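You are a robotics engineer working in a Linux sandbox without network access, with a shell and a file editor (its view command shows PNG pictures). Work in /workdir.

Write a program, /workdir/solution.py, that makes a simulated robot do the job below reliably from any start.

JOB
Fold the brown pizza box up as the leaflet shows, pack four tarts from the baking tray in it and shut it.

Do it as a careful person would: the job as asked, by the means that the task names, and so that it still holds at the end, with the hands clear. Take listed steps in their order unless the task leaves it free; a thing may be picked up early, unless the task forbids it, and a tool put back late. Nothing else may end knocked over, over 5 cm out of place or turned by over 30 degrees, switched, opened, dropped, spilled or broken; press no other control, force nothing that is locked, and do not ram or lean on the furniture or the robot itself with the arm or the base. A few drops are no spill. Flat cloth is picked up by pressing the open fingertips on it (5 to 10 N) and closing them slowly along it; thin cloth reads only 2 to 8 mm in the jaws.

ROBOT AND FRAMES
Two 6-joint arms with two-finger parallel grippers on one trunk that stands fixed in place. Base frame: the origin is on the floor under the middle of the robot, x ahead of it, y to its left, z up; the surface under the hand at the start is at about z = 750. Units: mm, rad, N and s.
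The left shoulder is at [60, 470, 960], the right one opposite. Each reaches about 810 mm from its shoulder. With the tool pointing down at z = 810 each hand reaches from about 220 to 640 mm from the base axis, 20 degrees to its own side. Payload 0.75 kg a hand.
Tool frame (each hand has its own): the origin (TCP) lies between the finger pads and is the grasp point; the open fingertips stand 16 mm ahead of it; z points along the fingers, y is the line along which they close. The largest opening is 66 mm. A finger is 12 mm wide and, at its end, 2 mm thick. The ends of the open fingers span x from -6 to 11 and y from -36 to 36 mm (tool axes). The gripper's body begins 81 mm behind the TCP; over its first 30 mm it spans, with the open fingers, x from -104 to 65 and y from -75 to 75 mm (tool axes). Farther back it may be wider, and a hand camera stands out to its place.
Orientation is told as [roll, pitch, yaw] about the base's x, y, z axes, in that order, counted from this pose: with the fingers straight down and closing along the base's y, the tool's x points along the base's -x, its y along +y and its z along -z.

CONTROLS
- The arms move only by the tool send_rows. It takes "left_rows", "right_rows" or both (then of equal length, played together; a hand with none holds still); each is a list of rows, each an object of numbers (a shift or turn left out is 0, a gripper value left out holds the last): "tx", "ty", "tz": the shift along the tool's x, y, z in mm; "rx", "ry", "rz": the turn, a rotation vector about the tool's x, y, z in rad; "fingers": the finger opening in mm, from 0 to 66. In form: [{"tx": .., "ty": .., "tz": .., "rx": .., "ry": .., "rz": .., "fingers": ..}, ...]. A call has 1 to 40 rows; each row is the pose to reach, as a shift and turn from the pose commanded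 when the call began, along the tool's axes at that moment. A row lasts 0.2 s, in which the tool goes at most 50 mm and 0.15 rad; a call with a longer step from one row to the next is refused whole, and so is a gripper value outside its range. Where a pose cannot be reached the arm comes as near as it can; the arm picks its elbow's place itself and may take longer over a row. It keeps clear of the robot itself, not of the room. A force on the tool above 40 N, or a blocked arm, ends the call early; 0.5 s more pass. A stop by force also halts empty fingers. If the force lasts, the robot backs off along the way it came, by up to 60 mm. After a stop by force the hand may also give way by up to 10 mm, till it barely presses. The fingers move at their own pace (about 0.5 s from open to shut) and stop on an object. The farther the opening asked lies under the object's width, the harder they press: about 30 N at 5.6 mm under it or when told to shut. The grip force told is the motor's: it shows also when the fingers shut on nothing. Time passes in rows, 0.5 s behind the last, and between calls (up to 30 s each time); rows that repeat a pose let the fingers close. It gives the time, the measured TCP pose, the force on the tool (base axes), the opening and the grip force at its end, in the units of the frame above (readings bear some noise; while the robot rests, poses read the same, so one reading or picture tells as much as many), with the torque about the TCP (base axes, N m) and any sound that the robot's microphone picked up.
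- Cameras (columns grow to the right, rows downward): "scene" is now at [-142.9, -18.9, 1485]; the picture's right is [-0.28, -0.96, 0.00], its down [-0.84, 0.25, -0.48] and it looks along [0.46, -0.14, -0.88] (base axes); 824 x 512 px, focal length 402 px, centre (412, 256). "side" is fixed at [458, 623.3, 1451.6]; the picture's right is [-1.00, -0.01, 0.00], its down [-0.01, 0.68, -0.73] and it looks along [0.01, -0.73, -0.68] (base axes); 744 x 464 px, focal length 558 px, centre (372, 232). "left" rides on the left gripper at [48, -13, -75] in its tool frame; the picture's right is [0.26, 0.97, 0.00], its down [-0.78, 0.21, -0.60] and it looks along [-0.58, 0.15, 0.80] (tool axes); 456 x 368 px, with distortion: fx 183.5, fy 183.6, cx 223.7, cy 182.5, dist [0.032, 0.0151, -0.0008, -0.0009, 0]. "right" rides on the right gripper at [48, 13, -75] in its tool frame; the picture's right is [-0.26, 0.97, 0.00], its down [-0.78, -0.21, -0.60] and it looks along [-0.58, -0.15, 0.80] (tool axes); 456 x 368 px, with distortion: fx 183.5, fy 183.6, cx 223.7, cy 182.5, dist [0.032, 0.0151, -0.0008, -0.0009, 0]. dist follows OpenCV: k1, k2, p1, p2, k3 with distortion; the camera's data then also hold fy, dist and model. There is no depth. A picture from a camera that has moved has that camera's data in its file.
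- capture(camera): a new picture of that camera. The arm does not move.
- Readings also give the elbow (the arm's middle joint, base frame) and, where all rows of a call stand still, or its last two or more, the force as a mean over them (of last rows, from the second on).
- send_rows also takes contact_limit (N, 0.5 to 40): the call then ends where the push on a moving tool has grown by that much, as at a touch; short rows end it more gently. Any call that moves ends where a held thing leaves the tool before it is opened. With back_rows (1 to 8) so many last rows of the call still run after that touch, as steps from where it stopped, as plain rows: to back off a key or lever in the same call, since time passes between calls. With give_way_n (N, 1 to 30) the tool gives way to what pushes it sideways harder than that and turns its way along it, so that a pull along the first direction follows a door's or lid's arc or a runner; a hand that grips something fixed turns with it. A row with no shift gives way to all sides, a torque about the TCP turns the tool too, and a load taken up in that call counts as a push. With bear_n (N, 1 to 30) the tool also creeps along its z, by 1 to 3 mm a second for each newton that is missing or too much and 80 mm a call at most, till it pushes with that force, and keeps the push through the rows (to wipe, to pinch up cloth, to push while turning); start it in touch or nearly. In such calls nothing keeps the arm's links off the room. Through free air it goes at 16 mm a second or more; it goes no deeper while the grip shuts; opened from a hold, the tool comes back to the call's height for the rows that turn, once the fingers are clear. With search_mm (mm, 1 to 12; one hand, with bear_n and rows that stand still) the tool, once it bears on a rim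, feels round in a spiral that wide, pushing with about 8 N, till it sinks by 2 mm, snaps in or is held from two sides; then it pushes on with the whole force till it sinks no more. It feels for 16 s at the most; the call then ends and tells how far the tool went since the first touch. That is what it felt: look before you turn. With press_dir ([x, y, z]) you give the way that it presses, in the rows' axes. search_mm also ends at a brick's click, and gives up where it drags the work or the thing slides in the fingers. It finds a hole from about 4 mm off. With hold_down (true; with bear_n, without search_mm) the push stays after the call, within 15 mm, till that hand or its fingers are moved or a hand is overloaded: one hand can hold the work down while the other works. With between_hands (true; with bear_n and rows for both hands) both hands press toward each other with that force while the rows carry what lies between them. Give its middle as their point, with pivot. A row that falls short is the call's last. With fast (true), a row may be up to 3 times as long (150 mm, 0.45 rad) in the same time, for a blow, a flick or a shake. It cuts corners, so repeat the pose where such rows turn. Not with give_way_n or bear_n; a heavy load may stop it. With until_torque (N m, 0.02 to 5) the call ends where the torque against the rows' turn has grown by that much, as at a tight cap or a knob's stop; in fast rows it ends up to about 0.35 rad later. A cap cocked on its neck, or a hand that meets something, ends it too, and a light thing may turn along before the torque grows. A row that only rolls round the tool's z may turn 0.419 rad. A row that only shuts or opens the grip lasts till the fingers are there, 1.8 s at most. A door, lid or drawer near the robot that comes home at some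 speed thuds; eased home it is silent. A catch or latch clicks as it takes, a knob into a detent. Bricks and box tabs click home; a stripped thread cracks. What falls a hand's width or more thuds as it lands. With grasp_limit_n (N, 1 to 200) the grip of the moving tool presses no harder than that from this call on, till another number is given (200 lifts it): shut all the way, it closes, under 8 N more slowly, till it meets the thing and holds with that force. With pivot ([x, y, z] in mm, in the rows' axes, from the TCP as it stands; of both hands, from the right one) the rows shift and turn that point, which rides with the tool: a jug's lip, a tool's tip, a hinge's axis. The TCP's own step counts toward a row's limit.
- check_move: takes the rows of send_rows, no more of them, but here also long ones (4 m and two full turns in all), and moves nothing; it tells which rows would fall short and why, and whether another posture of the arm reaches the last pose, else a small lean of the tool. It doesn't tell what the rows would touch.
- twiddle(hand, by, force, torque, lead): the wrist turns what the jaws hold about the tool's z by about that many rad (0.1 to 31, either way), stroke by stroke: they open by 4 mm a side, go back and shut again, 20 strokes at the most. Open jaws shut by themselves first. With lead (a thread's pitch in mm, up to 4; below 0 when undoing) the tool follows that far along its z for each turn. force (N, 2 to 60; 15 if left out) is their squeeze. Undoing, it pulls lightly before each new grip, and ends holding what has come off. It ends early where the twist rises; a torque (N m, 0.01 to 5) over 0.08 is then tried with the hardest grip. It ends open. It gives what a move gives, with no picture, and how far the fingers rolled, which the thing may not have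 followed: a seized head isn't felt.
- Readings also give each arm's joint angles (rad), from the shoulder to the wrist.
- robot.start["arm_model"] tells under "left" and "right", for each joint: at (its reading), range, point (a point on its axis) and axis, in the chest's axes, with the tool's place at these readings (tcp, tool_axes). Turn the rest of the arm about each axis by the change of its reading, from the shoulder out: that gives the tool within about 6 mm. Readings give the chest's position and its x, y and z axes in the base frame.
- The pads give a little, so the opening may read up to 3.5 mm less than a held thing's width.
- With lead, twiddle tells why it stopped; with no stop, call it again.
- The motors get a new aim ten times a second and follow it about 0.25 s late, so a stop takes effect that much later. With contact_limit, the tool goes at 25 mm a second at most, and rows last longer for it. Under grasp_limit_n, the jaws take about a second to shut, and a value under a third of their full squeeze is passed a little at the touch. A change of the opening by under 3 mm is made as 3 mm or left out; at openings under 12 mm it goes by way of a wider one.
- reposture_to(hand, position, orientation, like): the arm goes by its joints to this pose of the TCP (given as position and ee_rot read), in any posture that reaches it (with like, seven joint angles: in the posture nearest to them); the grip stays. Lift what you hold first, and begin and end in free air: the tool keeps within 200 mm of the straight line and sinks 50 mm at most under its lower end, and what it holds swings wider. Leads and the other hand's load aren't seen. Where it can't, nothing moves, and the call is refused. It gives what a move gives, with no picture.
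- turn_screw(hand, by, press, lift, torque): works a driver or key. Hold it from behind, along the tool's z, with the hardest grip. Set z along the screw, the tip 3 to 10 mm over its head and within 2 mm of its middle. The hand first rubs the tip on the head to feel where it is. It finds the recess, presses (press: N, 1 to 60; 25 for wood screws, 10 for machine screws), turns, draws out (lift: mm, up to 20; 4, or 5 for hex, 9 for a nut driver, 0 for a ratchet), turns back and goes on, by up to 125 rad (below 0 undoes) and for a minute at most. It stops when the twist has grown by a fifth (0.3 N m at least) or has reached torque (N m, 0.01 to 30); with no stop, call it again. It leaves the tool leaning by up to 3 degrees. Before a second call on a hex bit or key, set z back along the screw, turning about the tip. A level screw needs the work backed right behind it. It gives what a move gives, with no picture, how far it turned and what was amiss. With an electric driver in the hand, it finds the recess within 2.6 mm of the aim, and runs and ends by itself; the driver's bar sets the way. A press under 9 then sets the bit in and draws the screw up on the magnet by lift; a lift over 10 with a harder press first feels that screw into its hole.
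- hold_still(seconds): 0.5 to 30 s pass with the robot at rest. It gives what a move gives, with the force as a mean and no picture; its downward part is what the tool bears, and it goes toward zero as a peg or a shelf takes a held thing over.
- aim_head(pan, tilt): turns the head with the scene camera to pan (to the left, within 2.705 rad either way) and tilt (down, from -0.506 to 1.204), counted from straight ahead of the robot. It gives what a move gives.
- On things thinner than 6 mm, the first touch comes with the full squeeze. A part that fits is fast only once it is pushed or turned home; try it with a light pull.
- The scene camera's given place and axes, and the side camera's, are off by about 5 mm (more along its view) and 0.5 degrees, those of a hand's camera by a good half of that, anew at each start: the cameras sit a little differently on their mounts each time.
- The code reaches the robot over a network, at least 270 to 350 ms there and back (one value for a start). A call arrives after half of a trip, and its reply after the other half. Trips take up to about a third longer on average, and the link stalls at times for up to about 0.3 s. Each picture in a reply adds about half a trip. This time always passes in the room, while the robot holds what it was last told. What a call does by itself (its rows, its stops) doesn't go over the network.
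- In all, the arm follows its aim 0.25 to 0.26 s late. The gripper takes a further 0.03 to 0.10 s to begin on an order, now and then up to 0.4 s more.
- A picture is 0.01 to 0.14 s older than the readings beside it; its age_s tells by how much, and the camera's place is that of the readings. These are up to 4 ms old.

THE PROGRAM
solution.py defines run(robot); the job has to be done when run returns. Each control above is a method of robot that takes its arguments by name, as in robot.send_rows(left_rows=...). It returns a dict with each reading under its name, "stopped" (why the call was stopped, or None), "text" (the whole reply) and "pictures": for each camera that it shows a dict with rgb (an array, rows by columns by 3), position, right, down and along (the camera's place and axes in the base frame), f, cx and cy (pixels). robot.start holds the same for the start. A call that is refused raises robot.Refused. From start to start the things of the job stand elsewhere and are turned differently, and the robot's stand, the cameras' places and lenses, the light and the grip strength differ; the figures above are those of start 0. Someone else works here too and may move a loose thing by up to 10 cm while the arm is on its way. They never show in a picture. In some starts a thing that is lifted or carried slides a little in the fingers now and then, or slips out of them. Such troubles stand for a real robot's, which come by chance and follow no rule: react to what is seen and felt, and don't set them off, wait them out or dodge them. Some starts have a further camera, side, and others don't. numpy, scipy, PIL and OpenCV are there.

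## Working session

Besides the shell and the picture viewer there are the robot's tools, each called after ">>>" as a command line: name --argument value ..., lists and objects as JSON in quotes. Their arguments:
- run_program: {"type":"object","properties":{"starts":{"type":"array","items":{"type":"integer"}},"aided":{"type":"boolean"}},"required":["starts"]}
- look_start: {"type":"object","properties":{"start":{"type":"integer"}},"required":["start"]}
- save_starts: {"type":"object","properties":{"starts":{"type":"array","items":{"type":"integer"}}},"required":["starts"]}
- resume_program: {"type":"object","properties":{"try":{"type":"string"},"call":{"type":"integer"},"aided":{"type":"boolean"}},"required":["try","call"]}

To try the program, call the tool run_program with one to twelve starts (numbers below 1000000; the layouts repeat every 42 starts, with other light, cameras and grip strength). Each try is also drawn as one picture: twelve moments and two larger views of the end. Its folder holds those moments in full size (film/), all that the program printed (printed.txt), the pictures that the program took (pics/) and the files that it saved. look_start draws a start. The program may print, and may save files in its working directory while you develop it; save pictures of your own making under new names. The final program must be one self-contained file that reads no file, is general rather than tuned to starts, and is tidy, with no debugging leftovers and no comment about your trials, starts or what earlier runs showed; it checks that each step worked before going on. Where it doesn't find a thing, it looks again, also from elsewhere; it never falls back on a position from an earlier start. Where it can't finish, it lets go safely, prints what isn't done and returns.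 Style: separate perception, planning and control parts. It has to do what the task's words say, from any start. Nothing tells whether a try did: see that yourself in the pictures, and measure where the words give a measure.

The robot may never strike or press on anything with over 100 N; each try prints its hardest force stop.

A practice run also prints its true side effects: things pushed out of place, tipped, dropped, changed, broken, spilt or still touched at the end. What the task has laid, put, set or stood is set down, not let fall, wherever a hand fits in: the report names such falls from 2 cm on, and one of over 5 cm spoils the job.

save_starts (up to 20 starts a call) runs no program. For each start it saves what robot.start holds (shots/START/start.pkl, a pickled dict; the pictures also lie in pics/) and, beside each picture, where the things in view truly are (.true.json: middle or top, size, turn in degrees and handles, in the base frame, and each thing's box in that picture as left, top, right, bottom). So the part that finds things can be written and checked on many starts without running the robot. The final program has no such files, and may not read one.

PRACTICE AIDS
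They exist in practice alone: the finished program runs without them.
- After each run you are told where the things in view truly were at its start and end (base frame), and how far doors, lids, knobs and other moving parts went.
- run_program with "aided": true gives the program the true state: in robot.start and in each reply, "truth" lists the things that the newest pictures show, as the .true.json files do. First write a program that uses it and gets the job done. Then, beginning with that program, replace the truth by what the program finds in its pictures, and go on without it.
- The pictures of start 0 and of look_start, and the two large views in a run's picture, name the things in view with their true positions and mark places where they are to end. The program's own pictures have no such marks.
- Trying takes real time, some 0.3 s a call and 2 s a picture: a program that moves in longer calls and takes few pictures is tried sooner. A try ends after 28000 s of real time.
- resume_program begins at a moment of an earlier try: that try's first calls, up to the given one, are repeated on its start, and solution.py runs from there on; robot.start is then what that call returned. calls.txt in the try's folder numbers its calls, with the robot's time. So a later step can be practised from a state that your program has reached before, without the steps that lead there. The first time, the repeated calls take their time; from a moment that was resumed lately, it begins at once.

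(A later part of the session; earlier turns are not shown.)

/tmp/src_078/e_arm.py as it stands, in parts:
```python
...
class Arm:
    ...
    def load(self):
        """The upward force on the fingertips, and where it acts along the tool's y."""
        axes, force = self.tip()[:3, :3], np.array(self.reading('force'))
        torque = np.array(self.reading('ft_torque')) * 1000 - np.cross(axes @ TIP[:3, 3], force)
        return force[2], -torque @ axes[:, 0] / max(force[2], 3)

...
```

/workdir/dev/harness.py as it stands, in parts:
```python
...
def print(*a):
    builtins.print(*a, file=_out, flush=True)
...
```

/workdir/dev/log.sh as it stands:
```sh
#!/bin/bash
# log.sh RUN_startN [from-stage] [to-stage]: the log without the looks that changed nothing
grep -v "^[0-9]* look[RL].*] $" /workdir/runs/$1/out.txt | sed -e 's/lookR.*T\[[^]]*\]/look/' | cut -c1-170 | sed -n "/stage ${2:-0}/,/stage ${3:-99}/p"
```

```bash
cd /workdir && for s in 45 49 55 54; do echo "--- $s"; awk '/== stage 4/{on=1} /== stage 5/{on=0} on' runs/078_start$s/out.txt | awk '/squeezed/{n++; p=1} /astride|raised/{p=0} p' | grep -v lookR | cut -c1-120 | awk '/ridge/{printf "%s:%s,%s,%s ", $3,$4,$5,$6; r=1; next} {if(r) print ""; r=0; print}' | grep -v "lookL.*top=[0-9] \|STOP\|squeezed\|pinched" | head -22; done
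```

```text
--- 45
424 peek [368 -201 0] ffe=90 front=91 inner=121 nfe=90 top=58
428 peek [369 -198 1] ffe=90 front=90 inner=123 nfe=90 top=48
429 lookL 216/17 s1 [372 -200 1] z1 T[369 -198 1] top=58(48) inner=122(122)
6:[-0,-0,7] 11:[2,-5,13] 16:[4,-7,20] 21:[2,-5,30] 23:[3,-6,31] 25:[3,-6,35] 25:[4,-6,36] 24:[3,-8,35] 24:[2,-7,34] 25:[3,-6,36] 24:[1,-4,33] 
12:[-3,5,15] 17:[-3,5,20] 22:[-3,5,26] 27:[-3,5,32] 
452 right tip [49 96 22] err [-7 8 -3] F [-1 -0 7] w8 g19
453 peek [367 -197 0] front=90 inner=118 top=62
28:[-2,5,34] 
457 peek [367 -197 0] front=89 inner=90 top=78
464 lookL 228/8 s1 [371 -197 -0] z1 T[368 -195 0] inner=84(77)
466 lookL 220/11 s1 [370 -196 -0] z0 T[368 -195 0] 
468 lookL 194/4 s1 [370 -197 0] z1 T[368 -195 0] 
470 lookL 229/9 s0 [370 -196 -0] z-0 T[368 -195 0] 
476 lookL 186/21 s2 [370 -195 -0] z-1 T[369 -194 0] 
500 peek [370 -196 1] ffe=90 front=91 inner=121 nfe=90 top=58
504 peek [368 -191 2] ffe=90 front=90 inner=120 nfe=90 top=59
505 lookL 223/22 s1 [371 -193 2] z1 T[368 -191 2] top=58(59) inner=122(120)
6:[-2,4,8] 11:[-0,-1,13] 16:[1,-2,20] 21:[2,-3,27] 25:[2,-4,32] 26:[3,-5,34] 26:[3,-6,34] 27:[2,-6,35] 27:[2,-6,36] 27:[1,-2,34] 
   TEXT 520 heard: click, click
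27:[2,-4,35] 
520 right tip [49 93 21] err [-7 5 -4] F [0 -1 9] w8 g18
521 peek [366 -191 1] front=90 inner=100 top=80
--- 49
384 peek [376 -207 1] ffe=90 front=91 inner=124 nfe=90 top=51
388 peek [377 -201 2] ffe=90 front=90 inner=124 nfe=90 top=45
389 lookL 217/14 s1 [377 -203 2] z-0 T[377 -201 2] top=58(45) inner=122(124)
6:[-1,2,7] 11:[1,-2,13] 16:[2,-3,18] 21:[2,-5,27] 25:[4,-7,32] 26:[1,-4,37] 25:[2,-6,36] 25:[2,-6,35] 25:[3,-5,34] 25:[3,-6,36] 25:[1,-4,36] 25:[3,-6,35] 25:[3,-5,35] 25:[2,-5,34] 25:[3,-4,34] 25:[1,-3,34] 
409 right tip [52 95 22] err [-4 7 -3] F [0 -1 3] w12 g6
410 peek [373 -201 0] front=90 inner=114 top=66
26:[2,-3,38] 24:[2,-3,34] 
415 peek [372 -201 0] front=90 inner=105 top=71
423 lookL 228/2 s0 [369 -201 -0] z0 T[371 -201 0] 
425 lookL 225/12 s2 [371 -202 0] z0 T[371 -201 0] 
427 lookL 186/9 s1 [369 -202 -0] z0 T[371 -201 0] 
429 lookL 242/16 s1 [370 -202 -0] z1 T[371 -201 0] 
436 lookL 197/20 s1 [371 -201 -0] z-1 T[372 -200 0] 
464 peek [374 -201 0] ffe=90 front=91 inner=122 nfe=90 top=58
468 peek [374 -199 0] ffe=90 front=90 inner=121 nfe=90 top=56
469 lookL 230/14 s1 [375 -203 1] z1 T[374 -199 0] top=58(56) inner=122(120)
6:[0,0,6] 11:[0,-1,11] 16:[4,-4,21] 21:[2,-4,27] 24:[4,-4,32] 26:[4,-4,35] 26:[2,-4,34] 
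   TEXT 481 heard: click, click
27:[4,-6,36] 
481 right tip [49 92 23] err [-7 4 -2] F [1 -0 12] w8 g16
482 peek [373 -199 0] front=90 inner=100 top=80
27:[3,-6,34] 
--- 55
484 peek [354 -193 0] ffe=90 front=91 inner=124 nfe=90 top=48
488 peek [353 -191 2] ffe=90 front=90 inner=123 nfe=90 top=47
489 lookL 213/22 s2 [359 -195 2] z0 T[353 -191 2] top=58(47) inner=122(123)
6:[0,-1,5] 11:[-1,-1,10] 16:[0,-1,18] 21:[-0,-0,27] 24:[1,-4,34] 25:[2,-4,35] 25:[1,-4,35] 25:[1,-3,35] 25:[2,-3,34] 25:[1,-2,35] 25:[3,-6,35] 26:[2,-6,36] 25:[3,-5,35] 25:[1,-4,35] 25:[3,-5,34] 26:[2,-4,34] 
509 right tip [50 93 21] err [-6 5 -4] F [1 0 5] w12 g5
510 peek [351 -192 1] front=90 inner=116 top=64
26:[3,-4,35] 
514 peek [350 -192 1] front=89 inner=101 top=72
522 lookL 240/4 s0 [356 -196 1] z-0 T[351 -193 1] 
524 lookL 205/20 s1 [356 -195 1] z-1 T[351 -193 1] 
526 lookL 188/7 s1 [354 -195 1] z-1 T[351 -193 1] 
528 lookL 234/18 s1 [354 -195 1] z-0 T[351 -193 1] 
534 lookL 208/19 s6 [356 -195 1] z-2 T[351 -193 1] 
558 peek [348 -192 2] ffe=90 front=91 inner=121 nfe=90 top=58
562 peek [348 -191 2] ffe=90 front=90 inner=120 nfe=90 top=57
563 lookL 212/26 s2 [355 -197 2] z0 T[348 -191 2] top=58(57) inner=122(120)
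6:[-0,2,6] 11:[1,-2,11] 16:[2,-4,19] 21:[3,-5,26] 25:[3,-4,33] 26:[2,-6,34] 27:[2,-4,34] 27:[1,-2,34] 27:[2,-5,36] 27:[2,-6,34] 27:[1,-4,35] 27:[1,-4,36] 27:[3,-5,34] 
   TEXT 581 heard: click, click
27:[1,-6,35] 
581 right tip [50 94 20] err [-6 6 -5] F [2 1 13] w8 g16
582 peek [346 -191 2] front=90 inner=100 top=80
27:[2,-4,32] 
--- 54
401 peek [365 -213 -1] ffe=90 front=91 inner=122 nfe=90 top=57
405 peek [371 -212 2] ffe=90 front=90 inner=122 nfe=90 top=50
406 lookL 228/11 s3 [377 -210 1] z0 T[371 -212 2] top=58(50) inner=122(122)
6:[-0,-2,7] 11:[1,-4,13] 16:[1,-3,21] 21:[3,-5,29] 23:[3,-4,33] 24:[2,-3,35] 24:[0,-2,33] 
   REFUSED right [-1 -6 -4]
   REFUSED left [3 -1 3]
12:[-2,2,10] 17:[-4,4,18] 22:[-3,4,22] 27:[-4,6,30] 30:[-5,5,32] 31:[-3,4,34] 32:[-4,4,35] 32:[-4,5,35] 
429 right tip [49 86 18] err [-7 -2 -7] F [-4 -2 1] w8 g16
430 peek [368 -217 1] front=90 inner=118 top=62
31:[-3,2,33] 
434 peek [369 -218 1] front=90 inner=108 top=70
   REFUSED left [1 2 -8]
444 lookL 236/4 s1 [373 -214 1] z1 T[369 -217 1] 
446 lookL 234/6 s0 [373 -214 1] z-0 T[369 -217 1] 
448 lookL 199/8 s0 [373 -214 1] z-0 T[369 -217 1] 
450 lookL 258/6 s1 [374 -214 1] z-0 T[369 -217 1] 
457 lookL 200/21 s3 [372 -215 1] z-1 T[369 -217 1] 
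483 peek [370 -217 2] ffe=90 front=91 inner=122 nfe=90 top=57
487 peek [369 -213 2] ffe=90 front=90 inner=121 nfe=90 top=56
488 lookL 237/20 s1 [372 -213 2] z1 T[369 -213 2] top=58(57) inner=122(121)
6:[0,0,8] 11:[2,-3,14] 16:[-1,1,21] 21:[1,-1,28] 24:[2,-2,32] 25:[3,-3,35] 
   REFUSED right [-0 -6 -3]
```

```bash
cd /workdir && cat src/a_geom.py src/b_box.py
```

```text
"""Folds a pizza box from its blank, packs four tarts in it and shuts it.

Lengths are in mm and angles in degrees, except joint angles, which are in rad.
The box frame lies on the table under the middle of the box's floor, with y
toward the roll-over front wall and x toward the side far from the robot.
The tip frame has the tool's axes and lies midway between the fingertips.
"""
import math
from collections import namedtuple

import cv2
import numpy as np
from scipy.linalg import block_diag
from scipy.spatial.transform import Rotation


# ==========================================================================
# Geometry
# ==========================================================================

def sin(degrees):
    return math.sin(math.radians(degrees))


def cos(degrees):
    return math.cos(math.radians(degrees))


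def pose(rotation, position):
    frame = np.eye(4)
    frame[:3, :3] = rotation
    frame[:3, 3] = position
    return frame


def shift(x=0.0, y=0.0, z=0.0):
    return pose(np.eye(3), (x, y, z))


def twist(six):
    """The frame with this shift and rotation vector."""
    return pose(Rotation.from_rotvec(np.radians(six[3:6])).as_matrix(), six[:3])


def untwist(frame):
    return np.r_[frame[:3, 3], np.degrees(Rotation.from_matrix(frame[:3, :3]).as_rotvec())]


def turn(x=0.0, y=0.0, z=0.0):
    return twist([0, 0, 0, x, y, z])


def inv(frame):
    return pose(frame[:3, :3].T, -frame[:3, :3].T @ frame[:3, 3])


def apply(frame, points):
    return np.asarray(points, float) @ frame[:3, :3].T + frame[:3, 3]


def blend(a, b, share):
    return a @ twist(untwist(inv(a) @ b) * share)


def heading(frame):
    return math.degrees(math.atan2(frame[1, 0], frame[0, 0]))


def square_up(columns):
    """The rotation nearest to three measured axes."""
    u, _, v = np.linalg.svd(np.array(columns, float).T)
    return u @ v


def unit(vectors):
    return vectors / (np.linalg.norm(vectors, axis=-1, keepdims=True) + 1e-9)


def slopes(function, at, step=0.02):
    """The Jacobian of a function, by differences."""
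    middle = function(at)
    return np.array([(function(at + step * e) - middle) / step for e in np.eye(len(at))]).T


def inside(polygon, points):
    a = np.asarray(polygon, float)
    b = np.roll(a, -1, 0)
    x, y = points[:, :1], points[:, 1:2]
    with np.errstate(all='ignore'):
        crossing = a[:, 0] + (y - a[:, 1]) * (b[:, 0] - a[:, 0]) / (b[:, 1] - a[:, 1])
        return (((a[:, 1] > y) != (b[:, 1] > y)) & (x < crossing)).sum(1) % 2 == 1


DOWN = turn(y=180)
TIP = shift(3.7, 0, 16)
OPEN = 66.0
TABLE = 750.0


class Chain:
    """One arm's six joints, from the robot's own arm model."""
    USED = [0, 1, 3, 4, 5, 6]

    def __init__(self, model, chest):
        self.zero = np.array(model['at'])[self.USED]
        self.limits = np.array(model['range'])[self.USED]
        self.points = np.array(model['point'])[self.USED] + chest
        self.axes = unit(np.array(model['axis'])[self.USED])
        self.tool = pose(square_up(model['tool_axes']), np.array(model['tcp']) + chest)
        self.shoulder = self.points[1]

    def forward(self, joints):
        """The tool's frame and its Jacobian."""
        frame, axes, points = np.eye(4), [], []
        turns = Rotation.from_rotvec(self.axes * (joints - self.zero)[:, None]).as_matrix()
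        for axis, point, rotation in zip(self.axes, self.points, turns):
            axes.append(frame[:3, :3] @ axis)
            points.append(frame[:3, :3] @ point + frame[:3, 3])
            frame = frame @ pose(rotation, point - rotation @ point)
        frame = frame @ self.tool
        return frame, np.vstack([np.cross(axes, frame[:3, 3] - points).T, np.transpose(axes)])

    def frame(self, joints):
        return self.forward(joints)[0]

    def solve(self, target, joints):
        """The joints nearest to the given ones that reach the target, and what they miss it by."""
        weights = np.array([1, 1, 1, 200, 200, 200.0])
        for _ in range(60):
            frame, jacobian = self.forward(joints)
            rotation = Rotation.from_matrix(target[:3, :3] @ frame[:3, :3].T).as_rotvec()
            error = np.r_[target[:3, 3] - frame[:3, 3], rotation] * weights
            if np.abs(error).max() < 0.02:
                break
            jacobian = jacobian * weights[:, None]
            step = np.linalg.solve(jacobian.T @ jacobian + 9 * np.eye(6), jacobian.T @ error)
            joints = joints + step / max(1, np.abs(step).max() / 0.3)
        return joints, np.abs(error).max()


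# ==========================================================================
# The box: panels of the flat blank, each hinged to its parent
# ==========================================================================

CARD = 2.8
WALL = 48.0
SIDES = {'near': -1, 'far': 1}
Panel = namedtuple('Panel', 'parent crease axis outline')


def mirrored(outline):
    return [(-x, y) for x, y in outline[::-1]]


def blank_panels():
    def across(parent, crease, way, half):
        return Panel(parent, (0, crease), (way, 0), half + mirrored(half))

    panels = {
        'floor': across(None, 0, 1, [(86.5, -91.5), (86.5, 91.5)]),
        'front': across('floor', 91.5, 1, [(86.5, 91.5), (86.5, 139.5)]),
        'top': across('front', 139.5, 1, [(82.5, 139.5), (82.5, 146.4)]),
        'inner': across('top', 146.4, 1, [(82.5, 146.4), (82.5, 191.5), (64, 191.5),
                                          (62, 194), (31, 194), (29, 191.5)]),
        'back': across('floor', -91.5, -1, [(86.5, -139.5), (86.5, -91.5)]),
        'lid': across('back', -139.5, -1, [(82, -312), (82, -139.5)]),
        'flap': across('lid', -312, -1, [(66, -350), (77, -312)]),
    }
    for name, sign in SIDES.items():
        place = list if sign > 0 else mirrored
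        side = name + ' side'
        panels[side] = Panel('floor', (86.5 * sign, 0), (0, -sign), place(
            [(86.5, -88), (134.5, -88), (134.5, 88), (86.5, 88)]))
        panels[name + ' front ear'] = Panel(side, (0, 88), (1, 0), place(
            [(89.5, 88), (133, 88), (133, 128), (120, 146.5), (89.5, 146.5)]))
        panels[name + ' back ear'] = Panel(side, (0, -88), (-1, 0), place(
            [(89.5, -142), (120, -142), (133, -124), (133, -88), (89.5, -88)]))
        panels[name + ' wing'] = Panel('lid', (82 * sign, 0), (0, -sign), place(
            [(82, -303), (121, -291), (121, -187), (109, -168), (95, -153), (82, -147)]))
    return panels


PANELS = blank_panels()
SLOTS = [[(x - 18, 82), (x - 18, 87), (x + 18, 87), (x + 18, 82)] for x in (47, -47)]


def panel_frames(folds):
    """For each panel, the map from the flat blank's coordinates to the box frame."""
    frames = {None: np.eye(4)}
    for name, panel in PANELS.items():
        hinge = np.array([*panel.crease, CARD / 2])
        rotation = turn(*np.multiply(panel.axis, folds.get(name, 0.0)))[:3, :3]
        frames[name] = frames[panel.parent] @ pose(rotation, hinge - rotation @ hinge)
    del frames[None]
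    return frames


def edge_samples(gap=5.0):
    """Rows of panel number, place and direction along all edges of the blank."""
    rows = []
    for number, (name, panel) in enumerate(PANELS.items()):
        for outline in [panel.outline] + (SLOTS if name == 'floor' else []):
            corners = np.array(outline, float)
            for a, b in zip(corners, np.roll(corners, -1, 0)):
                count = int(np.linalg.norm(b - a) / gap + 0.1)
                rows += [(number, *(a + (i + 0.5) / count * (b - a)), *unit(b - a)) for i in range(count)]
    return np.array(rows)


EDGES = edge_samples()


def ray_hits(frames, eye, points):
    """Per panel and point, where the ray through the point meets the panel: 1 at the point, inf if never."""
    hits = np.full((len(PANELS), len(points)), np.inf)
    for number, (name, panel) in enumerate(PANELS.items()):
        back = inv(frames[name])
        start = apply(back, eye)
        way = apply(back, points) - start
        with np.errstate(all='ignore'):
            share = (CARD / 2 - start[2]) / way[:, 2]
            spot = start + share[:, None] * way
        met = (share > 0) & inside(panel.outline, spot)
        for slot in SLOTS if name == 'floor' else []:
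            met &= ~inside(slot, spot)
        hits[number, met] = share[met]
    return hits
```

```bash
cd /workdir && cat src/c_see.py; grep -h "TROUBLE.*pack_tarts" runs/07[1-8]*/out.txt | sed 's/^[0-9]* //; s/:[0-9]*//g' | cut -c1-110 | sort | uniq -c
```

```text
# ==========================================================================
# Perception
# ==========================================================================

class View:
    """One picture with its camera."""

    def __init__(self, picture):
        self.frame = pose(square_up([picture[k] for k in ('right', 'down', 'along')]), picture['position'])
        self.focal = np.array([picture['f'], picture.get('fy', picture['f'])])
        self.centre = np.array([picture['cx'], picture['cy']]) - 0.5
        self.distortion = np.array(picture.get('dist', np.zeros(5)), float)
        self.image = cv2.GaussianBlur(np.asarray(picture['rgb'], np.float32), (0, 0), 0.6)
        self.size = np.array(self.image.shape[1::-1])
        self.blinds = []

    def project(self, points):
        depth = np.maximum(points[..., 2], 1e-3)
        x, y = points[..., 0] / depth, points[..., 1] / depth
        k1, k2, p1, p2, k3 = self.distortion
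        r2 = np.minimum(x * x + y * y, 9)
        k = 1 + r2 * (k1 + r2 * (k2 + r2 * k3))
        bent = [x * k + 2 * p1 * x * y + p2 * (r2 + 2 * x * x), y * k + p1 * (r2 + 2 * y * y) + 2 * p2 * x * y]
        return np.clip(np.stack(bent, -1) * self.focal + self.centre, -9999, 9999)

    def mask_fingers(self, mount, width):
        """Notes, for each finger, the planes through the camera that bound what it hides."""
        back = inv(mount)
        self.blinds = []
        for sign in (1, -1):
            within = apply(back, (2, sign * (width / 2 + 5), 0))
            planes = [np.cross(apply(back, start), back[:3, :3] @ way)
                      for start, way, _, _ in finger_lines(sign, width)]
            self.blinds.append(unit(np.array([plane * np.sign(plane @ within) for plane in planes])))

    def shows(self, points, margin=3):
        pixels = self.project(points)
        shown = (points[..., 2] > 20) & ((pixels > margin) & (pixels < self.size - 1 - margin)).all(-1)
        for planes in self.blinds:
            shown &= (unit(points) @ planes.T).min(-1) < -margin / self.focal[0]
        return shown

    def sample(self, pixels, image=None):
        pixels = pixels.astype(np.float32)
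        return cv2.remap(self.image if image is None else image, pixels[..., 0], pixels[..., 1], cv2.INTER_LINEAR)

    def normals(self, points, along, outward):
        """Pixels of edge points, the edges' outward normals there, and their pixels per mm."""
        pixels = self.project(points)
        run = self.project(points + along) - pixels
        normal = unit(run[:, ::-1] * (1, -1))
        normal *= np.sign(np.sum(normal * (self.project(points + outward) - pixels), 1))[:, None]
        return pixels, normal, np.linalg.norm(run, axis=1)


def warmth(colour):
    return (colour[..., 0] - colour[..., 2]) / (colour[..., 0] + colour[..., 2] + 30)


def brightness(colour):
    return colour.sum(-1)


def card_to_ground(inner, outer):
    """How clearly brown card gives way to a paler, colder ground."""
    likely = ((brightness(outer) > 0.62 * brightness(inner)) & (brightness(inner) > 40)
              & (inner[..., 2] > 0.3 * inner[..., 0]))
    return likely * (warmth(inner) - warmth(outer)) / 0.07


def dark_to_light(inner, outer):
    return (brightness(outer) - brightness(inner)) / (brightness(outer) + brightness(inner) + 30) / 0.25


def find_edges(view, pixels, normals, reach, contrast):
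    """Offsets along the normals of the clearest steps in colour, and whether each is clear enough."""
    steps = np.arange(-reach - 3, reach + 3.01, 0.5)
    profile = view.sample(pixels[:, None] + normals[:, None] * steps[None, :, None])
    smooth = cv2.blur(profile, (3, 1))
    inner, outer, steps = smooth[:, 1:-11], smooth[:, 11:-1], steps[6:-6]
    score = contrast(inner, outer) * (1 - 0.4 * (steps / reach) ** 2)
    rows, best = np.arange(len(pixels)), score.argmax(1)
    inner, outer = inner[rows, best], outer[rows, best]
    window = profile[rows[:, None], best[:, None] + np.arange(1, 12)]
    mix = np.einsum('nkc,nc->nk', window - outer[:, None], inner - outer)
    mix /= np.sum((inner - outer) ** 2, 1)[:, None] + 1e-6
    return steps[best] - 2.75 + 0.5 * np.clip(mix, 0, 1).sum(1), score[rows, best] > 1


def robust_step(jacobian, offsets, found, scale, prior, at):
    """A step that moves edges onto their offsets, the pictures' information, and what is left over."""
    step = np.zeros(len(at))
    for _ in range(6):
        weights = found / (1 + ((offsets - jacobian @ step) / scale) ** 2) ** 2 / (3 * scale ** 2)
        information = jacobian.T @ (jacobian * weights[:, None])
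        step = np.linalg.solve(information + prior, jacobian.T @ (weights * offsets) - prior @ at)
    return step, information, offsets - jacobian @ step


def finger_lines(sign, width):
    """The outline of a fingertip in the tool frame: each line's start, way, outward side and clear stretch."""
    return (((8.8, sign * (width / 2 + 1), 16), (0.163, sign * 0.567, -1), (1, 0, 0), range(2, 23, 2)),
            ((-1.3, sign * width / 2, 16), (1, 0, 0), (0, -sign, 0), range(2, 9)),
            ((-1.3, sign * width / 2, 16), (-0.35, sign * 0.095, -1), (-1, 0, 0), range(2, 23, 2)))


def find_mount(view, stated):
    """Where a hand camera sits on its tool, from the open fingertips in its picture; None if unclear."""
    rows = [(np.add(start, np.multiply(way, s)), way, outward)
            for sign in (1, -1) for start, way, outward, stretch in finger_lines(sign, OPEN) for s in stretch]
    points, along, outward = np.array(rows, float).transpose(1, 0, 2)
    back, offset = inv(stated), np.zeros(3)
    for reach in (14, 8, 4, 3):
        pixels, normals, _ = view.normals(apply(back, points - offset), along @ stated[:3, :3],
                                          outward @ stated[:3, :3])
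        offsets, found = find_edges(view, pixels, normals, reach, dark_to_light)
        jacobian = slopes(lambda x: np.sum(view.project(apply(back, points - x)) * normals, 1), offset)
        step, _, left = robust_step(jacobian, offsets, found, max(0.6, reach / 3), np.eye(3) / 25, offset)
        offset += step
    good = (found & (np.abs(left) < 0.8)).reshape(2, -1).mean(1)
    return shift(*offset) @ stated if good.min() > 0.7 else None


def tint(view):
    """Each pixel's warmth over that of the white table, and its brightness as a share of the table's."""
    blue = view.image[..., 2]
    table = np.median(view.image[blue >= np.percentile(blue, 88)], axis=0)
    return warmth(view.image) - warmth(table), brightness(view.image) / brightness(table)


def card_map(view):
    """1 where the picture shows card, -1 where it shows the table, 0 where it shows something else."""
    warm, light = tint(view)
    card = np.clip((warm - 0.1) / 0.04, -1, 1)
    return (card * np.where(card > 0, (warm < 0.33) & (light > 0.15), light > 0.5)).astype(np.float32)


def box_probes(eye, folds):
    """Points on the card (sign 1) and on the table round it (sign -1), as seen from an eye in the box frame."""
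    frames = panel_frames(folds)
    grid = np.mgrid[-170:171:17, -385:230:17].reshape(2, -1).T.astype(float)
    ring = np.array([(cos(a), sin(a), 0) for a in range(0, 360, 45)])
    on_card = np.vstack([apply(frames[name], np.insert(grid[inside(panel.outline, grid)], 2, CARD, 1))
                         for name, panel in PANELS.items()])
    ground = np.insert(grid, 2, 0, 1)

    def covered(points, radius):
        return np.array([np.isfinite(ray_hits(frames, eye, points + radius * r).min(0)) for r in ring])

    on_card = on_card[covered(on_card, 4).all(0) & ~covered(on_card, 40).all(0)]
    ground = ground[~covered(ground, 4).any(0) & covered(ground, 32).any(0)]
    return np.vstack([on_card, ground]), np.r_[np.ones(len(on_card)), -np.ones(len(ground))]


def search_box(view, camera, guess, folds, reach, reach_turn):
    """The box's frame on the table that best explains where the picture shows card, and how well (up to 1)."""
    card, back = card_map(view), inv(camera)
    best = None
    for gap, gap_turn in ((14, 7), (4, 2)):
        points, signs = box_probes(apply(inv(guess), camera[:3, 3]), folds)
        line = np.arange(-(reach // gap), reach // gap + 1) * gap
        moves = np.array([(x, y, 0) for x in line for y in line], float)
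        best = (-np.inf,)
        for angle in np.arange(-(reach_turn // gap_turn), reach_turn // gap_turn + 1) * gap_turn:
            turned = guess @ turn(z=angle)
            seen = apply(back @ turned, points) + (moves @ back[:3, :3].T)[:, None]
            shown = view.shows(seen)
            votes = (view.sample(view.project(seen), card) * shown) @ signs
            scores = votes / (shown.sum(1) + 40) - np.linalg.norm(moves, axis=1) * 2e-4 - abs(angle) * 4e-4
            if scores.max() > best[0]:
                best = scores.max(), shift(*moves[scores.argmax()]) @ turned
        guess, reach, reach_turn = best[1], 16, 8
    return guess, best[0]


Outline = namedtuple('Outline', 'panels points pixels normals')


def box_outline(view, seen_at, folds):
    """The card's edges that should stand out against the table; seen_at is the box in the camera's frame."""
    frames = panel_frames(folds)
    panels = EDGES[:, 0].astype(int)
    maps = np.array(list(frames.values()))[panels]
    flat = np.c_[EDGES[:, 1:3], np.full(len(panels), CARD / 2)]
    points = np.einsum('nij,nj->ni', maps[:, :3, :3], flat) + maps[:, :3, 3]
    along, face = np.einsum('nij,nj->ni', maps[:, :3, :2], EDGES[:, 3:5]), maps[:, :3, 2]
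    eye = inv(seen_at)[:3, 3]
    distance = np.linalg.norm(points - eye, axis=1)
    outward = unit(np.cross(along, points - eye))
    outward *= np.sign(np.sum(outward * np.cross(along, face), 1))[:, None]
    hits = ray_hits(frames, eye, points)
    hits[panels, np.arange(len(panels))] = np.inf
    good = hits.min(0) > 1 - 2.5 / distance
    skin = np.sign(np.sum(outward * face, 1)) * CARD / 2
    flat[:, 2] += skin
    points += face * skin[:, None]
    pixel = distance / view.focal[0]
    for gap in (1.5, 3.5):
        good &= np.isinf(ray_hits(frames, eye, points + outward * (gap * pixel)[:, None]).min(0))
    points = apply(seen_at, points)
    pixels, normals, scale = view.normals(points, along @ seen_at[:3, :3].T, outward @ seen_at[:3, :3].T)
    good &= view.shows(points, 4) & (scale * pixel > 0.25)
    return Outline(panels[good], flat[good], pixels[good], normals[good])


Fit = namedtuple('Fit', 'seen_at shape information matched missed surprise')


def clarity(fit):
    """Near 1 where the picture shows all the edges that it should, below 0 where a fifth of them are missing."""
    return (fit.matched - 4 * fit.missed) / (fit.matched + fit.missed + 20) if fit else -np.inf


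class Shape:
    """The angles of the creases that have been bent, and their covariance."""

    def __init__(self, folds=(), doubt=np.zeros((0, 0))):
        self.folds, self.doubt = dict(folds), doubt

    def guessing(self, guess, spread):
        folds = {**self.folds, **guess}
        doubt = np.pad(self.doubt, (0, len(folds) - len(self.folds))) + 0.5 * np.eye(len(folds))
        for number, name in enumerate(folds):
            if name in guess:
                doubt[number] = doubt[:, number] = 0
                doubt[number, number] = spread ** 2
        return Shape(folds, doubt)


def fit_box(view, seen_at, pivot, doubt, shape, reaches=(22, 14, 9, 5, 3, 3)):
    """Adjusts the box's place in the camera's frame (as a twist about the pivot, with covariance
    doubt) and its shape, till the outline lies on the picture's edges."""
    prior = np.linalg.inv(block_diag(doubt, shape.doubt))
    change = np.zeros(len(prior))

    def state(x):
        bent = {name: angle + by for (name, angle), by in zip(shape.folds.items(), x[6:])}
        return pivot @ twist(x) @ inv(pivot) @ seen_at, bent

    def across(x):
        place, bent = state(x)
        maps = (place @ np.array(list(panel_frames(bent).values())))[outline.panels]
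        points = np.einsum('nij,nj->ni', maps[:, :3, :3], outline.points) + maps[:, :3, 3]
        return np.sum(view.project(points) * outline.normals, 1)

    for reach in reaches:
        outline = box_outline(view, *state(change))
        if len(outline.panels) < 12:
            return None
        offsets, found = find_edges(view, outline.pixels, outline.normals, reach, card_to_ground)
        step, information, left = robust_step(slopes(across, change), offsets, found,
                                              max(0.8, reach / 4), prior, change)
        change = change + step
    matched = found & (np.abs(left) < 1.5)
    lit = brightness(view.sample(outline.pixels[:, None] + outline.normals[:, None] * [[[-3], [3]]]))
    hidden = lit[:, 1] < 0.65 * np.median(lit[:, 0])
    total = np.linalg.inv(information + prior)
    place, bent = state(change)
    return Fit(place, Shape(bent, total[6:, 6:]), np.linalg.inv(total[:6, :6]) - prior[:6, :6],
               int(matched.sum()), int((~matched & ~hidden).sum()), change[:6] @ prior[:6, :6] @ change[:6])


class Calibration:
    """A Kalman filter over an arm's joint offsets (6), its tool offset (6) and the box's place (x, y, z, yaw)."""
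    STRAY = np.diag(np.square([0.8, 0.8, 0.8, 0.25, 0.25, 0.25]))

    def __init__(self, chain, mount):
        self.chain, self.mount = chain, mount
        self.state = np.r_[np.zeros(14), TABLE, 0]
        self.doubt = np.diag(np.square([0.5, 1, 1.5, 2.5, 2.5, 3, 10, 10, 6, 2, 2, 2, 0, 0, 1.5, 0]))
        home = chain.frame(chain.zero)
        self.correct(lambda x: (self.tool(chain.zero, x) - home)[:3, 3], np.eye(3) * 5.0 ** 2)

    def tool(self, joints, state=None):
        state = self.state if state is None else state
        return self.chain.frame(joints + np.radians(state[:6])) @ twist(state[6:12])

    def joints(self, tool, near):
        """The joint readings at which the tool truly is at this frame, and what they miss it by."""
        offsets = np.radians(self.state[:6])
        joints, miss = self.chain.solve(tool @ inv(twist(self.state[6:12])), near + offsets)
        return joints - offsets, miss

    def box(self, state=None):
        state = self.state if state is None else state
        return shift(*state[12:15]) @ turn(z=state[15])

    def expect_box(self, frame, spread, spread_turn):
        loose = [12, 13, 15]
        self.state[loose] = frame[0, 3], frame[1, 3], heading(frame)
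        self.doubt[loose] = self.doubt[:, loose] = 0
        self.doubt[loose, loose] = np.square([spread, spread, spread_turn])

    def box_from_tool(self, joints, state=None):
        return inv(self.tool(joints, state)) @ self.box(state)

    def predict(self, joints):
        """The box in the camera's frame, and the covariance of that as a twist about the tool."""
        now = self.box_from_tool(joints)
        jacobian = slopes(lambda x: untwist(self.box_from_tool(joints, x) @ inv(now)), self.state)
        return inv(self.mount) @ now, jacobian @ self.doubt @ jacobian.T + self.STRAY

    def update(self, joints, fit):
        seen = self.mount @ fit.seen_at
        noise = np.linalg.inv(fit.information + 1e-5 * np.eye(6)) + self.STRAY
        self.correct(lambda x: untwist(self.box_from_tool(joints, x) @ inv(seen)), noise)

    def correct(self, error, noise):
        state = self.state
        for _ in range(3):
            jacobian = slopes(error, state)
            gain = self.doubt @ jacobian.T @ np.linalg.inv(jacobian @ self.doubt @ jacobian.T + noise)
            state = self.state - gain @ (error(state) + jacobian @ (self.state - state))
        self.state = state
        self.doubt = self.doubt - gain @ jacobian @ self.doubt
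        self.doubt = (self.doubt + self.doubt.T) / 2


TART_RADIUS, TART_HEIGHT, TART_TOP = 25.5, 20.0, TABLE + 24


def yellowness(colour):
    lesser = np.minimum(colour[..., 0], colour[..., 1])
    return (lesser - colour[..., 2]) / (lesser + colour[..., 2] + 20)


def level_map(view, camera, image, corner, size, height, gap):
    """An image resampled on a level grid of the base frame: the grid, its values and where the picture shows it."""
    grid = np.dstack([*np.mgrid[:size[0]:gap, :size[1]:gap], np.zeros(np.ceil(np.divide(size, gap)).astype(int))])
    grid += (*corner, height)
    points = apply(inv(camera), grid)
    return grid, view.sample(view.project(points), image), view.shows(points)


def find_tarts(view, camera):
    """The middles of the tarts' tops, clearest first: discs that are yellower than what is round them."""
    grid, yellow, shown = level_map(view, camera, yellowness(view.image), (210, -480), (490, 860), TART_TOP, 2)
    radius = np.hypot(*np.mgrid[-17:18, -17:18]) * 2

    def mean(kernel):
        kernel = (kernel / kernel.sum()).astype(np.float32)
        share = cv2.filter2D(shown.astype(np.float32), -1, kernel, borderType=cv2.BORDER_CONSTANT)
        return cv2.filter2D(yellow * shown, -1, kernel, borderType=cv2.BORDER_CONSTANT) / (share + 0.01), share

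    (disc, share), (ring, _) = mean(radius < TART_RADIUS - 2), mean((radius > TART_RADIUS + 1) & (radius < 34))
    score, tarts = (disc - ring) * (share > 0.7), []
    while score.max() > 0.145:
        best = np.unravel_index(score.argmax(), score.shape)
        tarts.append(grid[best])
        SC.append(round(float(score[best]), 2))  #D
        score[np.linalg.norm(grid - grid[best], axis=-1) < 1.6 * TART_RADIUS] = 0
    return tarts


def pastry_to_ground(inner, outer):
    return (warmth(inner) - warmth(outer)) / 0.12


def fit_tart(view, camera, middle):
    """The middle of a tart's top, from its rim in a near picture; None if the rim is unclear."""
    outward = np.array([(cos(a), sin(a), 0) for a in range(0, 360, 6)])
    back, offset = inv(camera), np.zeros(3)
    along = np.cross((0, 0, 1), outward) @ camera[:3, :3]

    def rim(x):
        return apply(back, middle + (x[0], x[1], 0) + outward * (TART_RADIUS + x[2]))

    for reach in (8, 5, 3):
        pixels, normals, _ = view.normals(rim(offset), along, outward @ camera[:3, :3])
        offsets, found = find_edges(view, pixels, normals, reach, pastry_to_ground)
        found &= view.shows(rim(offset), 5)
        jacobian = slopes(lambda x: np.sum(view.project(rim(x)) * normals, 1), offset)
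        step, _, left = robust_step(jacobian, offsets, found, max(1.5, reach / 3), np.diag([0.02, 0.02, 0.5]), offset)
        offset += step
    return middle + (offset[0], offset[1], 0) if (found & (np.abs(left) < 2.5)).mean() > 0.4 else None


def table_edge(view):
    """The least x at which the scene picture shows the table before the robot."""
    warm, light = tint(view)
    grid, light, shown = level_map(view, view.frame, light * (warm < 0.1), (180, -760), (300, 1060), TABLE, 2)
    profile = np.percentile(light * shown, 70, axis=1)
    return grid[np.argmax(profile > 0.75 * np.median(profile[-50:])), 0, 0]
      2 TROUBLE a tart is not where it was seen pick < hand_over < pack_tarts
      3 TROUBLE a tart is not where it was seen pick < pack < pack_tarts
      6 TROUBLE a tart is out of reach hand_over < pack_tarts
      3 TROUBLE the fingers missed a tart pick < pack < pack_tarts
      1 TROUBLE the right arm was stopped in row 12 (right hand) the held thing left the tool; the commanded pose is n
      1 TROUBLE the right arm was stopped in row 16 (right hand) the force on the tool passed its limit at 44 N (the r
      1 TROUBLE the right arm was stopped in row 3 (right hand) the held thing left the tool; the commanded pose is no
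```

```bash
cd /workdir && cat > /tmp/jumps.py <<'EOF'
import glob, re, numpy as np
for f in sorted(glob.glob('/workdir/runs/07[1-48]_*/out.txt')):
    lines = open(f).read().split('\n'); name = f.split('/')[-2]
    for i, l in enumerate(lines):
        if 'TROUBLE' in l and ('not where' in l or 'missed' in l or 'left the tool' in l) and 'start_afresh' not in l:
            prev = [x for x in lines[max(0,i-7):i] if ' T[' in x or 'peek [' in x or 'searched' in x][-3:]
            nxt = [x for x in lines[i+1:i+9] if 'peek [' in x or ' tart ' in x][:2]
            print(name, re.sub(r':\d+', '', l)[:110].replace('TROUBLE ', '').replace('look < look < ', ''))
            print('     ', ' | '.join(re.sub(r'\s+\w+=.*|\[0\.\d.*', '', x)[:62] for x in prev[-2:] + nxt))
EOF
python3 /tmp/jumps.py | cut -c1-260 | grep -v "shut_box" | head -70
```

```text
071_start1 587 the fingers missed a tart pick < pack < pack_tarts
      582 tart right [386 -24] [386.1 -25.0] T[386 -19 760]  | 584 tart right [386 -26] [386.3 -25.3] T[386 -19 760]  | 588 peek [363 -200 -2]  | 593 peek [363 -200 -2] 
072_start10 712 a tart is not where it was seen pick < hand_over < pack_tarts
      705 lookR 100/20 s0 [374 -205 -3] z0 T[372 -198 -2] | 710 tart left [570 116] [569.5 116.3] T[571 116 764]  | 713 peek [372 -198 -2] | 731 tart left [526 62] [526.1 62.8] T[528 62 764] 
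072_start5 441 the box is not where it was expected hover < turn_over < roll < roll_front
      439 lookL 173/31 s4 [369 -218 5] z2 T[374 -197 4] | 441 searched [381 -220 4] T[374 -197 4] | 442 peek [374 -197 4]
072_start5 670 the box is not where it was expected hover < overview < roll < roll_front
      665 peek [367 -137 8] | 670 searched [356 -123 9] T[367 -126 9] | 671 peek [367 -126 9]
073_start1 200 the box is not where it was expected hover < overview < twist_ear < twist < fold_ear
      196 peek [589 -387 -138] | 200 searched [463 -280 47] T[585 -375 -129] | 201 peek [585 -375 -129] | 210 peek [585 -375 -129]
073_start1 209 the box is not where it was expected hover < overview
      207 scan 0.68 [455 -302 53] T[585 -375 -129] | 209 searched [471 -292 51] T[585 -375 -129] | 210 peek [585 -375 -129] | 219 peek [585 -375 -129]
073_start1 218 the box is not where it was expected hover < overview
      216 scan 0.71 [459 -310 55] T[585 -375 -129] | 218 searched [467 -290 51] T[585 -375 -129] | 219 peek [585 -375 -129] | 228 peek [585 -375 -129]
073_start1 227 the box is not where it was expected hover < overview
      225 scan 0.71 [459 -310 55] T[585 -375 -129] | 227 searched [467 -290 51] T[585 -375 -129] | 228 peek [585 -375 -129] | 237 peek [585 -375 -129]
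073_start1 236 the box is not where it was expected hover < overview
      234 scan 0.71 [459 -310 55] T[585 -375 -129] | 236 searched [465 -290 50] T[585 -375 -129] | 237 peek [585 -375 -129] | 246 peek [585 -375 -129]
073_start1 245 the box is not where it was expected hover < overview
      243 scan 0.71 [459 -310 55] T[585 -375 -129] | 245 searched [467 -290 51] T[585 -375 -129] | 246 peek [585 -375 -129]
073_start16 622 the right arm was stopped in row 3 (right hand): the held thing left the tool; the commanded pose 
      615 tart right [368 4] [367.7 4.4] T[361 1 764]  | 617 tart right [368 4] [368.2 4.5] T[361 1 764]  | 623 peek [339 -234 -3] | 642 tart right [368 2] [368.1 3.0] T[362 0 764] 
074_start15 716 a tart is not where it was seen pick < pack < pack_tarts
      703 tart left [478 120] [477.2 120.9] T[477 126 764]  | 714 tart right [380 -26] [378.7 -26.2] T[378 -24 760]  | 717 peek [355 -195 -2]  | 735 tart right [324 32] [323.9 31.2] T[323 33 760] 
074_start19 731 the right arm was stopped in row 12 (right hand): the held thing left the tool; the commanded pose
      723 tart right [386 -22] [384.9 -22.3] T[384 -17 760]  | 725 tart right [384 -24] [384.4 -22.9] T[384 -17 760]  | 732 peek [363 -217 1]  | 750 tart right [330 -104] [329.5 -104.6] T[330 -99 760] 
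074_start19 770 the box is not where it was expected hover < overview
      768 scan 0.68 [423 -240 18] T[425 -247 27] | 770 searched -inf [443 -298 31] T[425 -247 27] | 771 peek [425 -247 27] | 779 peek [425 -247 27]
074_start19 778 the box is not where it was expected hover < overview
      776 scan 0.72 [423 -240 18] T[425 -247 27] | 778 searched -inf [447 -298 31] T[425 -247 27] | 779 peek [425 -247 27] | 787 peek [425 -247 27]
074_start19 786 the box is not where it was expected hover < overview
      784 scan 0.72 [419 -236 18] T[425 -247 27] | 786 searched -inf [451 -294 29] T[425 -247 27] | 787 peek [425 -247 27] | 795 peek [425 -247 27]
074_start19 794 the box is not where it was expected hover < overview
      792 scan 0.71 [419 -236 18] T[425 -247 27] | 794 searched -inf [447 -294 29] T[425 -247 27] | 795 peek [425 -247 27]
078_start44 504 the box is not where it was expected hover < twist_tab < fold_lid
      501 lookR 88/43 s0 [370 -215 -1] z-0 T[369 -198 0] | 504 searched -inf [388 -255 -17] T[369 -198 0] | 505 peek [369 -198 0] 
078_start48 162 the box is not where it was expected hover < overview < crease < fold_sides
      157 peek [407 -328 0] | 162 searched -inf [412 -335 -1] T[389 -332 2] | 163 peek [389 -332 2]
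078_start48 618 a tart is not where it was seen pick < hand_over < pack_tarts
      611 lookR 117/9 s0 [359 -244 -1] z-0 T[359 -241 -1]  | 616 tart left [388 54] [387.8 55.1] T[393 53 764]  | 619 peek [359 -241 -1]  | 637 tart right [350 20] [350.1 20.6] T[348 22 764] 
078_start52 625 a tart is not where it was seen pick < pack < pack_tarts
      612 tart left [486 104] [486.5 103.8] T[488 103 764]  | 623 tart right [376 -26] [376.5 -27.0] T[372 -21 760]  | 626 peek [382 -203 0]  | 643 tart right [362 42] [360.6 42.6] T[356 48 760] 
078_start53 665 the fingers missed a tart pick < pack < pack_tarts
      660 tart right [378 -18] [376.8 -17.6] T[374 -17 760]  | 662 tart right [378 -18] [376.8 -17.2] T[374 -17 760]  | 666 peek [364 -201 -2]  | 684 tart right [316 -4] [314.7 -5.3] T[312 -4 760] 
```

```bash
cd /workdir && cat > /tmp/fin.py <<'EOF'
import glob, pickle, sys, re
for d in sorted(glob.glob(f'/workdir/runs/{sys.argv[1]}_*')):
    L = pickle.load(open(d + '/log.pkl', 'rb'))['looks']
    txt = open(d + '/out.txt').read()
    calls = {int(m[1]): int(m[2]) for m in re.finditer(r'== stage (\d) .* call (\d+)', txt)}
    def last(name, upto):
        v = [l['truth'][name] for l in L if l['n'] <= upto and name in l['truth']]
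        return '%3.0f' % v[-1] if v else '  ?'
    def est(name, upto): return '%3.0f' % [l['after'][1].get(name, 0) for l in L if l['n'] <= upto][-1]
    c = calls.get(8, 9999)
    print(d.split('_')[-1], 'pre', ' '.join(f'{n[:1]+n.split()[-1][:1]}={last(n, c)}({est(n, c).strip()})' for n in ('near wing', 'far wing', 'flap', 'back', 'lid')), ' end', ' '.join(f'{n[:1]+n.split()[-1][:1]}={last(n, 9999)}({est(n, 9999).strip()})' for n in ('near wing', 'far wing', 'flap', 'back', 'lid')), 'shuts', txt.count(' lowered '), 'tips', txt.count(' tipped '))
EOF
python3 /tmp/fin.py 078; for s in 42 44 45 47 48 49 51 52 53 54 55 57; do echo -n "$s "; dev/log.sh 078_start$s 8 | grep -A1 -E " (lowered|bent|guided|tucked|harder) " | grep peek | sed -E 's/.*\] //; s/ (nbe|fbe|nw|fw|top)=[0-9]+//g; s/back=/b/; s/flap=/f/; s/lid=/l/' | tr '\n' '|'; echo; done
```

```text
start42 pre nw= 88(92) fw= 88(89) ff= 55(57) bb= 42(46) ll= 41(37)  end nw= 88(93) fw= 88(89) ff= 84(87) bb= 88(96) ll= 95(82) shuts 1 tips 1
start44 pre nw= 88(92) fw= 87(90) ff= 55(50) bb= 42(45) ll= 32(28)  end nw= 88(91) fw= 87(89) ff= 89(92) bb= 87(98) ll= 90(92) shuts 1 tips 1
start45 pre nw= 87(91) fw= 88(88) ff= 55(57) bb= 45(48) ll= 39(36)  end nw= 87(91) fw= 88(89) ff= 85(87) bb= 88(98) ll= 94(81) shuts 1 tips 2
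start47 pre nw= 88(93) fw= 88(88) ff= 56(61) bb= 41(43) ll= 40(35)  end nw= 88(95) fw= 88(89) ff= 85(87) bb= 88(89) ll= 95(88) shuts 1 tips 2
start48 pre nw= 88(91) fw= 88(90) ff= 56(56) bb= 40(44) ll= 42(38)  end nw= 88(92) fw= 88(90) ff= 84(91) bb= 88(99) ll= 95(89) shuts 1 tips 1
start49 pre nw= 88(91) fw= 88(89) ff= 55(55) bb= 45(48) ll= 39(37)  end nw= 88(92) fw= 88(89) ff= 85(89) bb= 88(96) ll= 95(93) shuts 1 tips 2
start51 pre nw= 87(89) fw= 88(89) ff= 55(57) bb= 42(47) ll= 40(35)  end nw= 88(89) fw= 88(90) ff= 85(87) bb= 88(94) ll= 94(84) shuts 1 tips 1
start52 pre nw= 87(89) fw= 88(88) ff= 55(58) bb= 36(39) ll= 44(40)  end nw= 88(88) fw= 88(89) ff= 84(92) bb= 88(97) ll= 95(93) shuts 1 tips 2
start53 pre nw= 87(91) fw= 88(89) ff= 55(54) bb= 41(42) ll= 40(38)  end nw= 88(91) fw= 88(89) ff= 86(92) bb= 87(99) ll= 93(92) shuts 1 tips 1
start54 pre nw= 88(88) fw= 89(90) ff= 55(50) bb= 40(44) ll= 38(35)  end nw= 88(88) fw= 89(90) ff= 84(95) bb= 88(100) ll= 95(90) shuts 1 tips 1
start55 pre nw= 87(86) fw= 87(89) ff= 54(51) bb= 40(44) ll= 37(32)  end nw= 88(87) fw= 87(89) ff= 85(93) bb= 88(98) ll= 94(93) shuts 1 tips 1
start57 pre nw= 88(93) fw= 89(89) ff= 56(51) bb= 38(40) ll= 41(39)  end nw= 88(93) fw= 89(89) ff= 85(87) bb= 87(92) ll= 94(91) shuts 1 tips 1
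42 b90 f54 l70|b89 f104 l69|b86 f104 l74|b87 f90 l87|b87 f90 l89|
44 b90 f54 l68|b90 f101 l63|b88 f106 l71|b87 f92 l84|b87 f91 l85|
45 b90 f55 l69|b89 f101 l68|b86 f101 l73|b87 f91 l86|b87 f90 l87|
47 b90 f55 l72|b88 f109 l72|b86 f110 l75|b89 f110 l77|b87 f109 l80|
48 b90 f56 l70|b90 f103 l69|b87 f104 l74|b87 f89 l90|b87 f89 l90|
49 b90 f55 l70|b88 f104 l71|b86 f103 l76|b87 f90 l87|b87 f90 l88|
51 b90 f55 l69|b89 f107 l68|b87 f107 l73|b86 f107 l82|b86 f107 l82|
52 b90 f55 l72|b85 f101 l76|b85 f100 l76|b87 f89 l90|b87 f89 l90|
53 b90 f55 l69|b86 f100 l70|b85 f101 l74|b87 f91 l85|b87 f91 l85|
54 b90 f55 l70|b88 f105 l71|b85 f101 l76|b87 f90 l89|b87 f90 l89|
55 b90 f54 l70|b90 f107 l69|b89 f107 l72|b90 f108 l77|b89 f107 l79|
57 b89 f56 l72|b85 f103 l75|b85 f104 l76|b87 f90 l88|b87 f90 l88|
```

```bash
cd /workdir && cat > /tmp/fin2.py <<'EOF'
import glob, pickle, sys, re
out = []
for d in sorted(glob.glob('/workdir/runs/07[1-8]_*')):
    try: L = {l['n']: l for l in pickle.load(open(d + '/log.pkl', 'rb'))['looks']}
    except Exception: continue
    lines = open(d + '/out.txt').read().split('\n')
    for i, l in enumerate(lines):
        if ' home ' in l:
            nx = [x for x in lines[i+1:i+4] if 'lookL' in x]
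            if nx:
                k = L[int(nx[0].split()[0])]; t, e = k['truth'], k['after'][1]
                out.append((t.get('back', 0) + t.get('lid', 0), e['back'] + e['lid'], t.get('flap', 0), d.split('/')[-1][:3] + '_' + d.split('start')[-1], nx[0].split()[2]))
print('  '.join('%.0f>%.0f f%.0f %s %s;' % o for o in sorted(out)))
EOF
python3 /tmp/fin2.py
```

```text
53>105 f48 074_17 88/8;  54>107 f47 073_4 90/1;  54>108 f47 073_4 91/2;  54>107 f47 073_4 91/0;  54>108 f47 073_4 86/3;  56>111 f42 074_4 88/9;  56>110 f40 074_4 99/0;  56>111 f39 074_4 94/0;  96>97 f44 075_2 200/39;  105>104 f45 074_3 97/2;  106>107 f44 074_4 101/0;  106>106 f46 074_1 96/3;  106>106 f49 074_17 89/6;  106>106 f47 071_3 91/0;  106>107 f46 073_15 89/3;  106>106 f47 073_4 92/0;  106>107 f47 073_4 88/3;  106>107 f47 074_17 91/5;  106>108 f48 073_4 87/6;  107>107 f47 073_4 95/0;  107>107 f47 073_4 89/1;  107>108 f47 073_4 89/1;  107>108 f47 073_4 93/1;  107>108 f45 073_15 97/0;  107>108 f47 073_4 92/0;  107>108 f47 073_4 87/3;  108>107 f45 074_15 98/1;  108>109 f44 074_2 84/7;  108>110 f41 074_2 81/10;  109>109 f39 074_2 81/9;  109>109 f38 074_2 81/8;  109>111 f39 074_2 85/4;  109>108 f39 074_2 88/6;  109>111 f41 072_13 84/1;  109>110 f42 074_4 90/9;  109>109 f47 073_4 96/0;  109>108 f39 074_2 83/8;  109>109 f44 074_8 96/3;  109>110 f39 074_2 85/7;  109>110 f36 074_2 82/9;  109>108 f39 074_2 84/7;  109>108 f37 074_2 82/10;  109>109 f38 074_2 85/6;  109>109 f39 074_2 83/8;  109>109 f36 074_2 80/11;  109>109 f38 074_2 85/5;  110>109 f41 074_4 104/4;  110>110 f38 074_2 85/6;  110>110 f40 074_4 100/2;  110>110 f38 074_2 82/7;  110>108 f36 074_2 82/9;  110>109 f42 074_8 92/3;  110>111 f44 074_8 84/9;  178>190 f89 078_44 159/36;  180>178 f87 073_4 152/0;  180>191 f86 078_53 132/57;  181>178 f86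 073_16 148/0;  181>178 f86 071_8 150/0;  181>178 f86 073_18 147/0;  181>185 f86 073_6 120/7;  181>190 f86 077_8 177/18;  181>178 f86 074_1 162/0;  181>178 f84 074_8 155/0;  181>187 f85 072_9 117/4;  181>191 f86 076_4 145/39;  182>178 f84 074_4 159/0;  182>178 f85 074_3 162/0;  182>179 f85 078_45 277/19;  182>183 f85 078_57 197/14;  182>178 f84 072_7 155/0;  182>179 f84 073_15 165/0;  182>189 f84 074_15 118/4;  182>178 f84 071_17 147/0;  182>178 f84 073_10 143/5;  182>178 f84 074_0 157/0;  182>188 f84 072_13 109/2;  182>189 f84 072_2 111/1;  182>178 f84 072_12 160/0;  182>178 f84 071_14 149/1;  182>178 f85 078_51 266/4;  182>179 f84 072_11 171/0;  182>179 f84 071_3 163/0;  182>177 f85 078_47 257/15;  182>177 f84 078_42 270/4;  182>178 f85 074_17 153/0;  182>187 f83 073_5 106/7;  182>188 f84 078_48 192/40;  182>189 f85 078_49 204/22;  182>190 f84 078_54 171/39;  182>190 f84 078_52 158/28;  182>191 f85 078_55 130/64;
```

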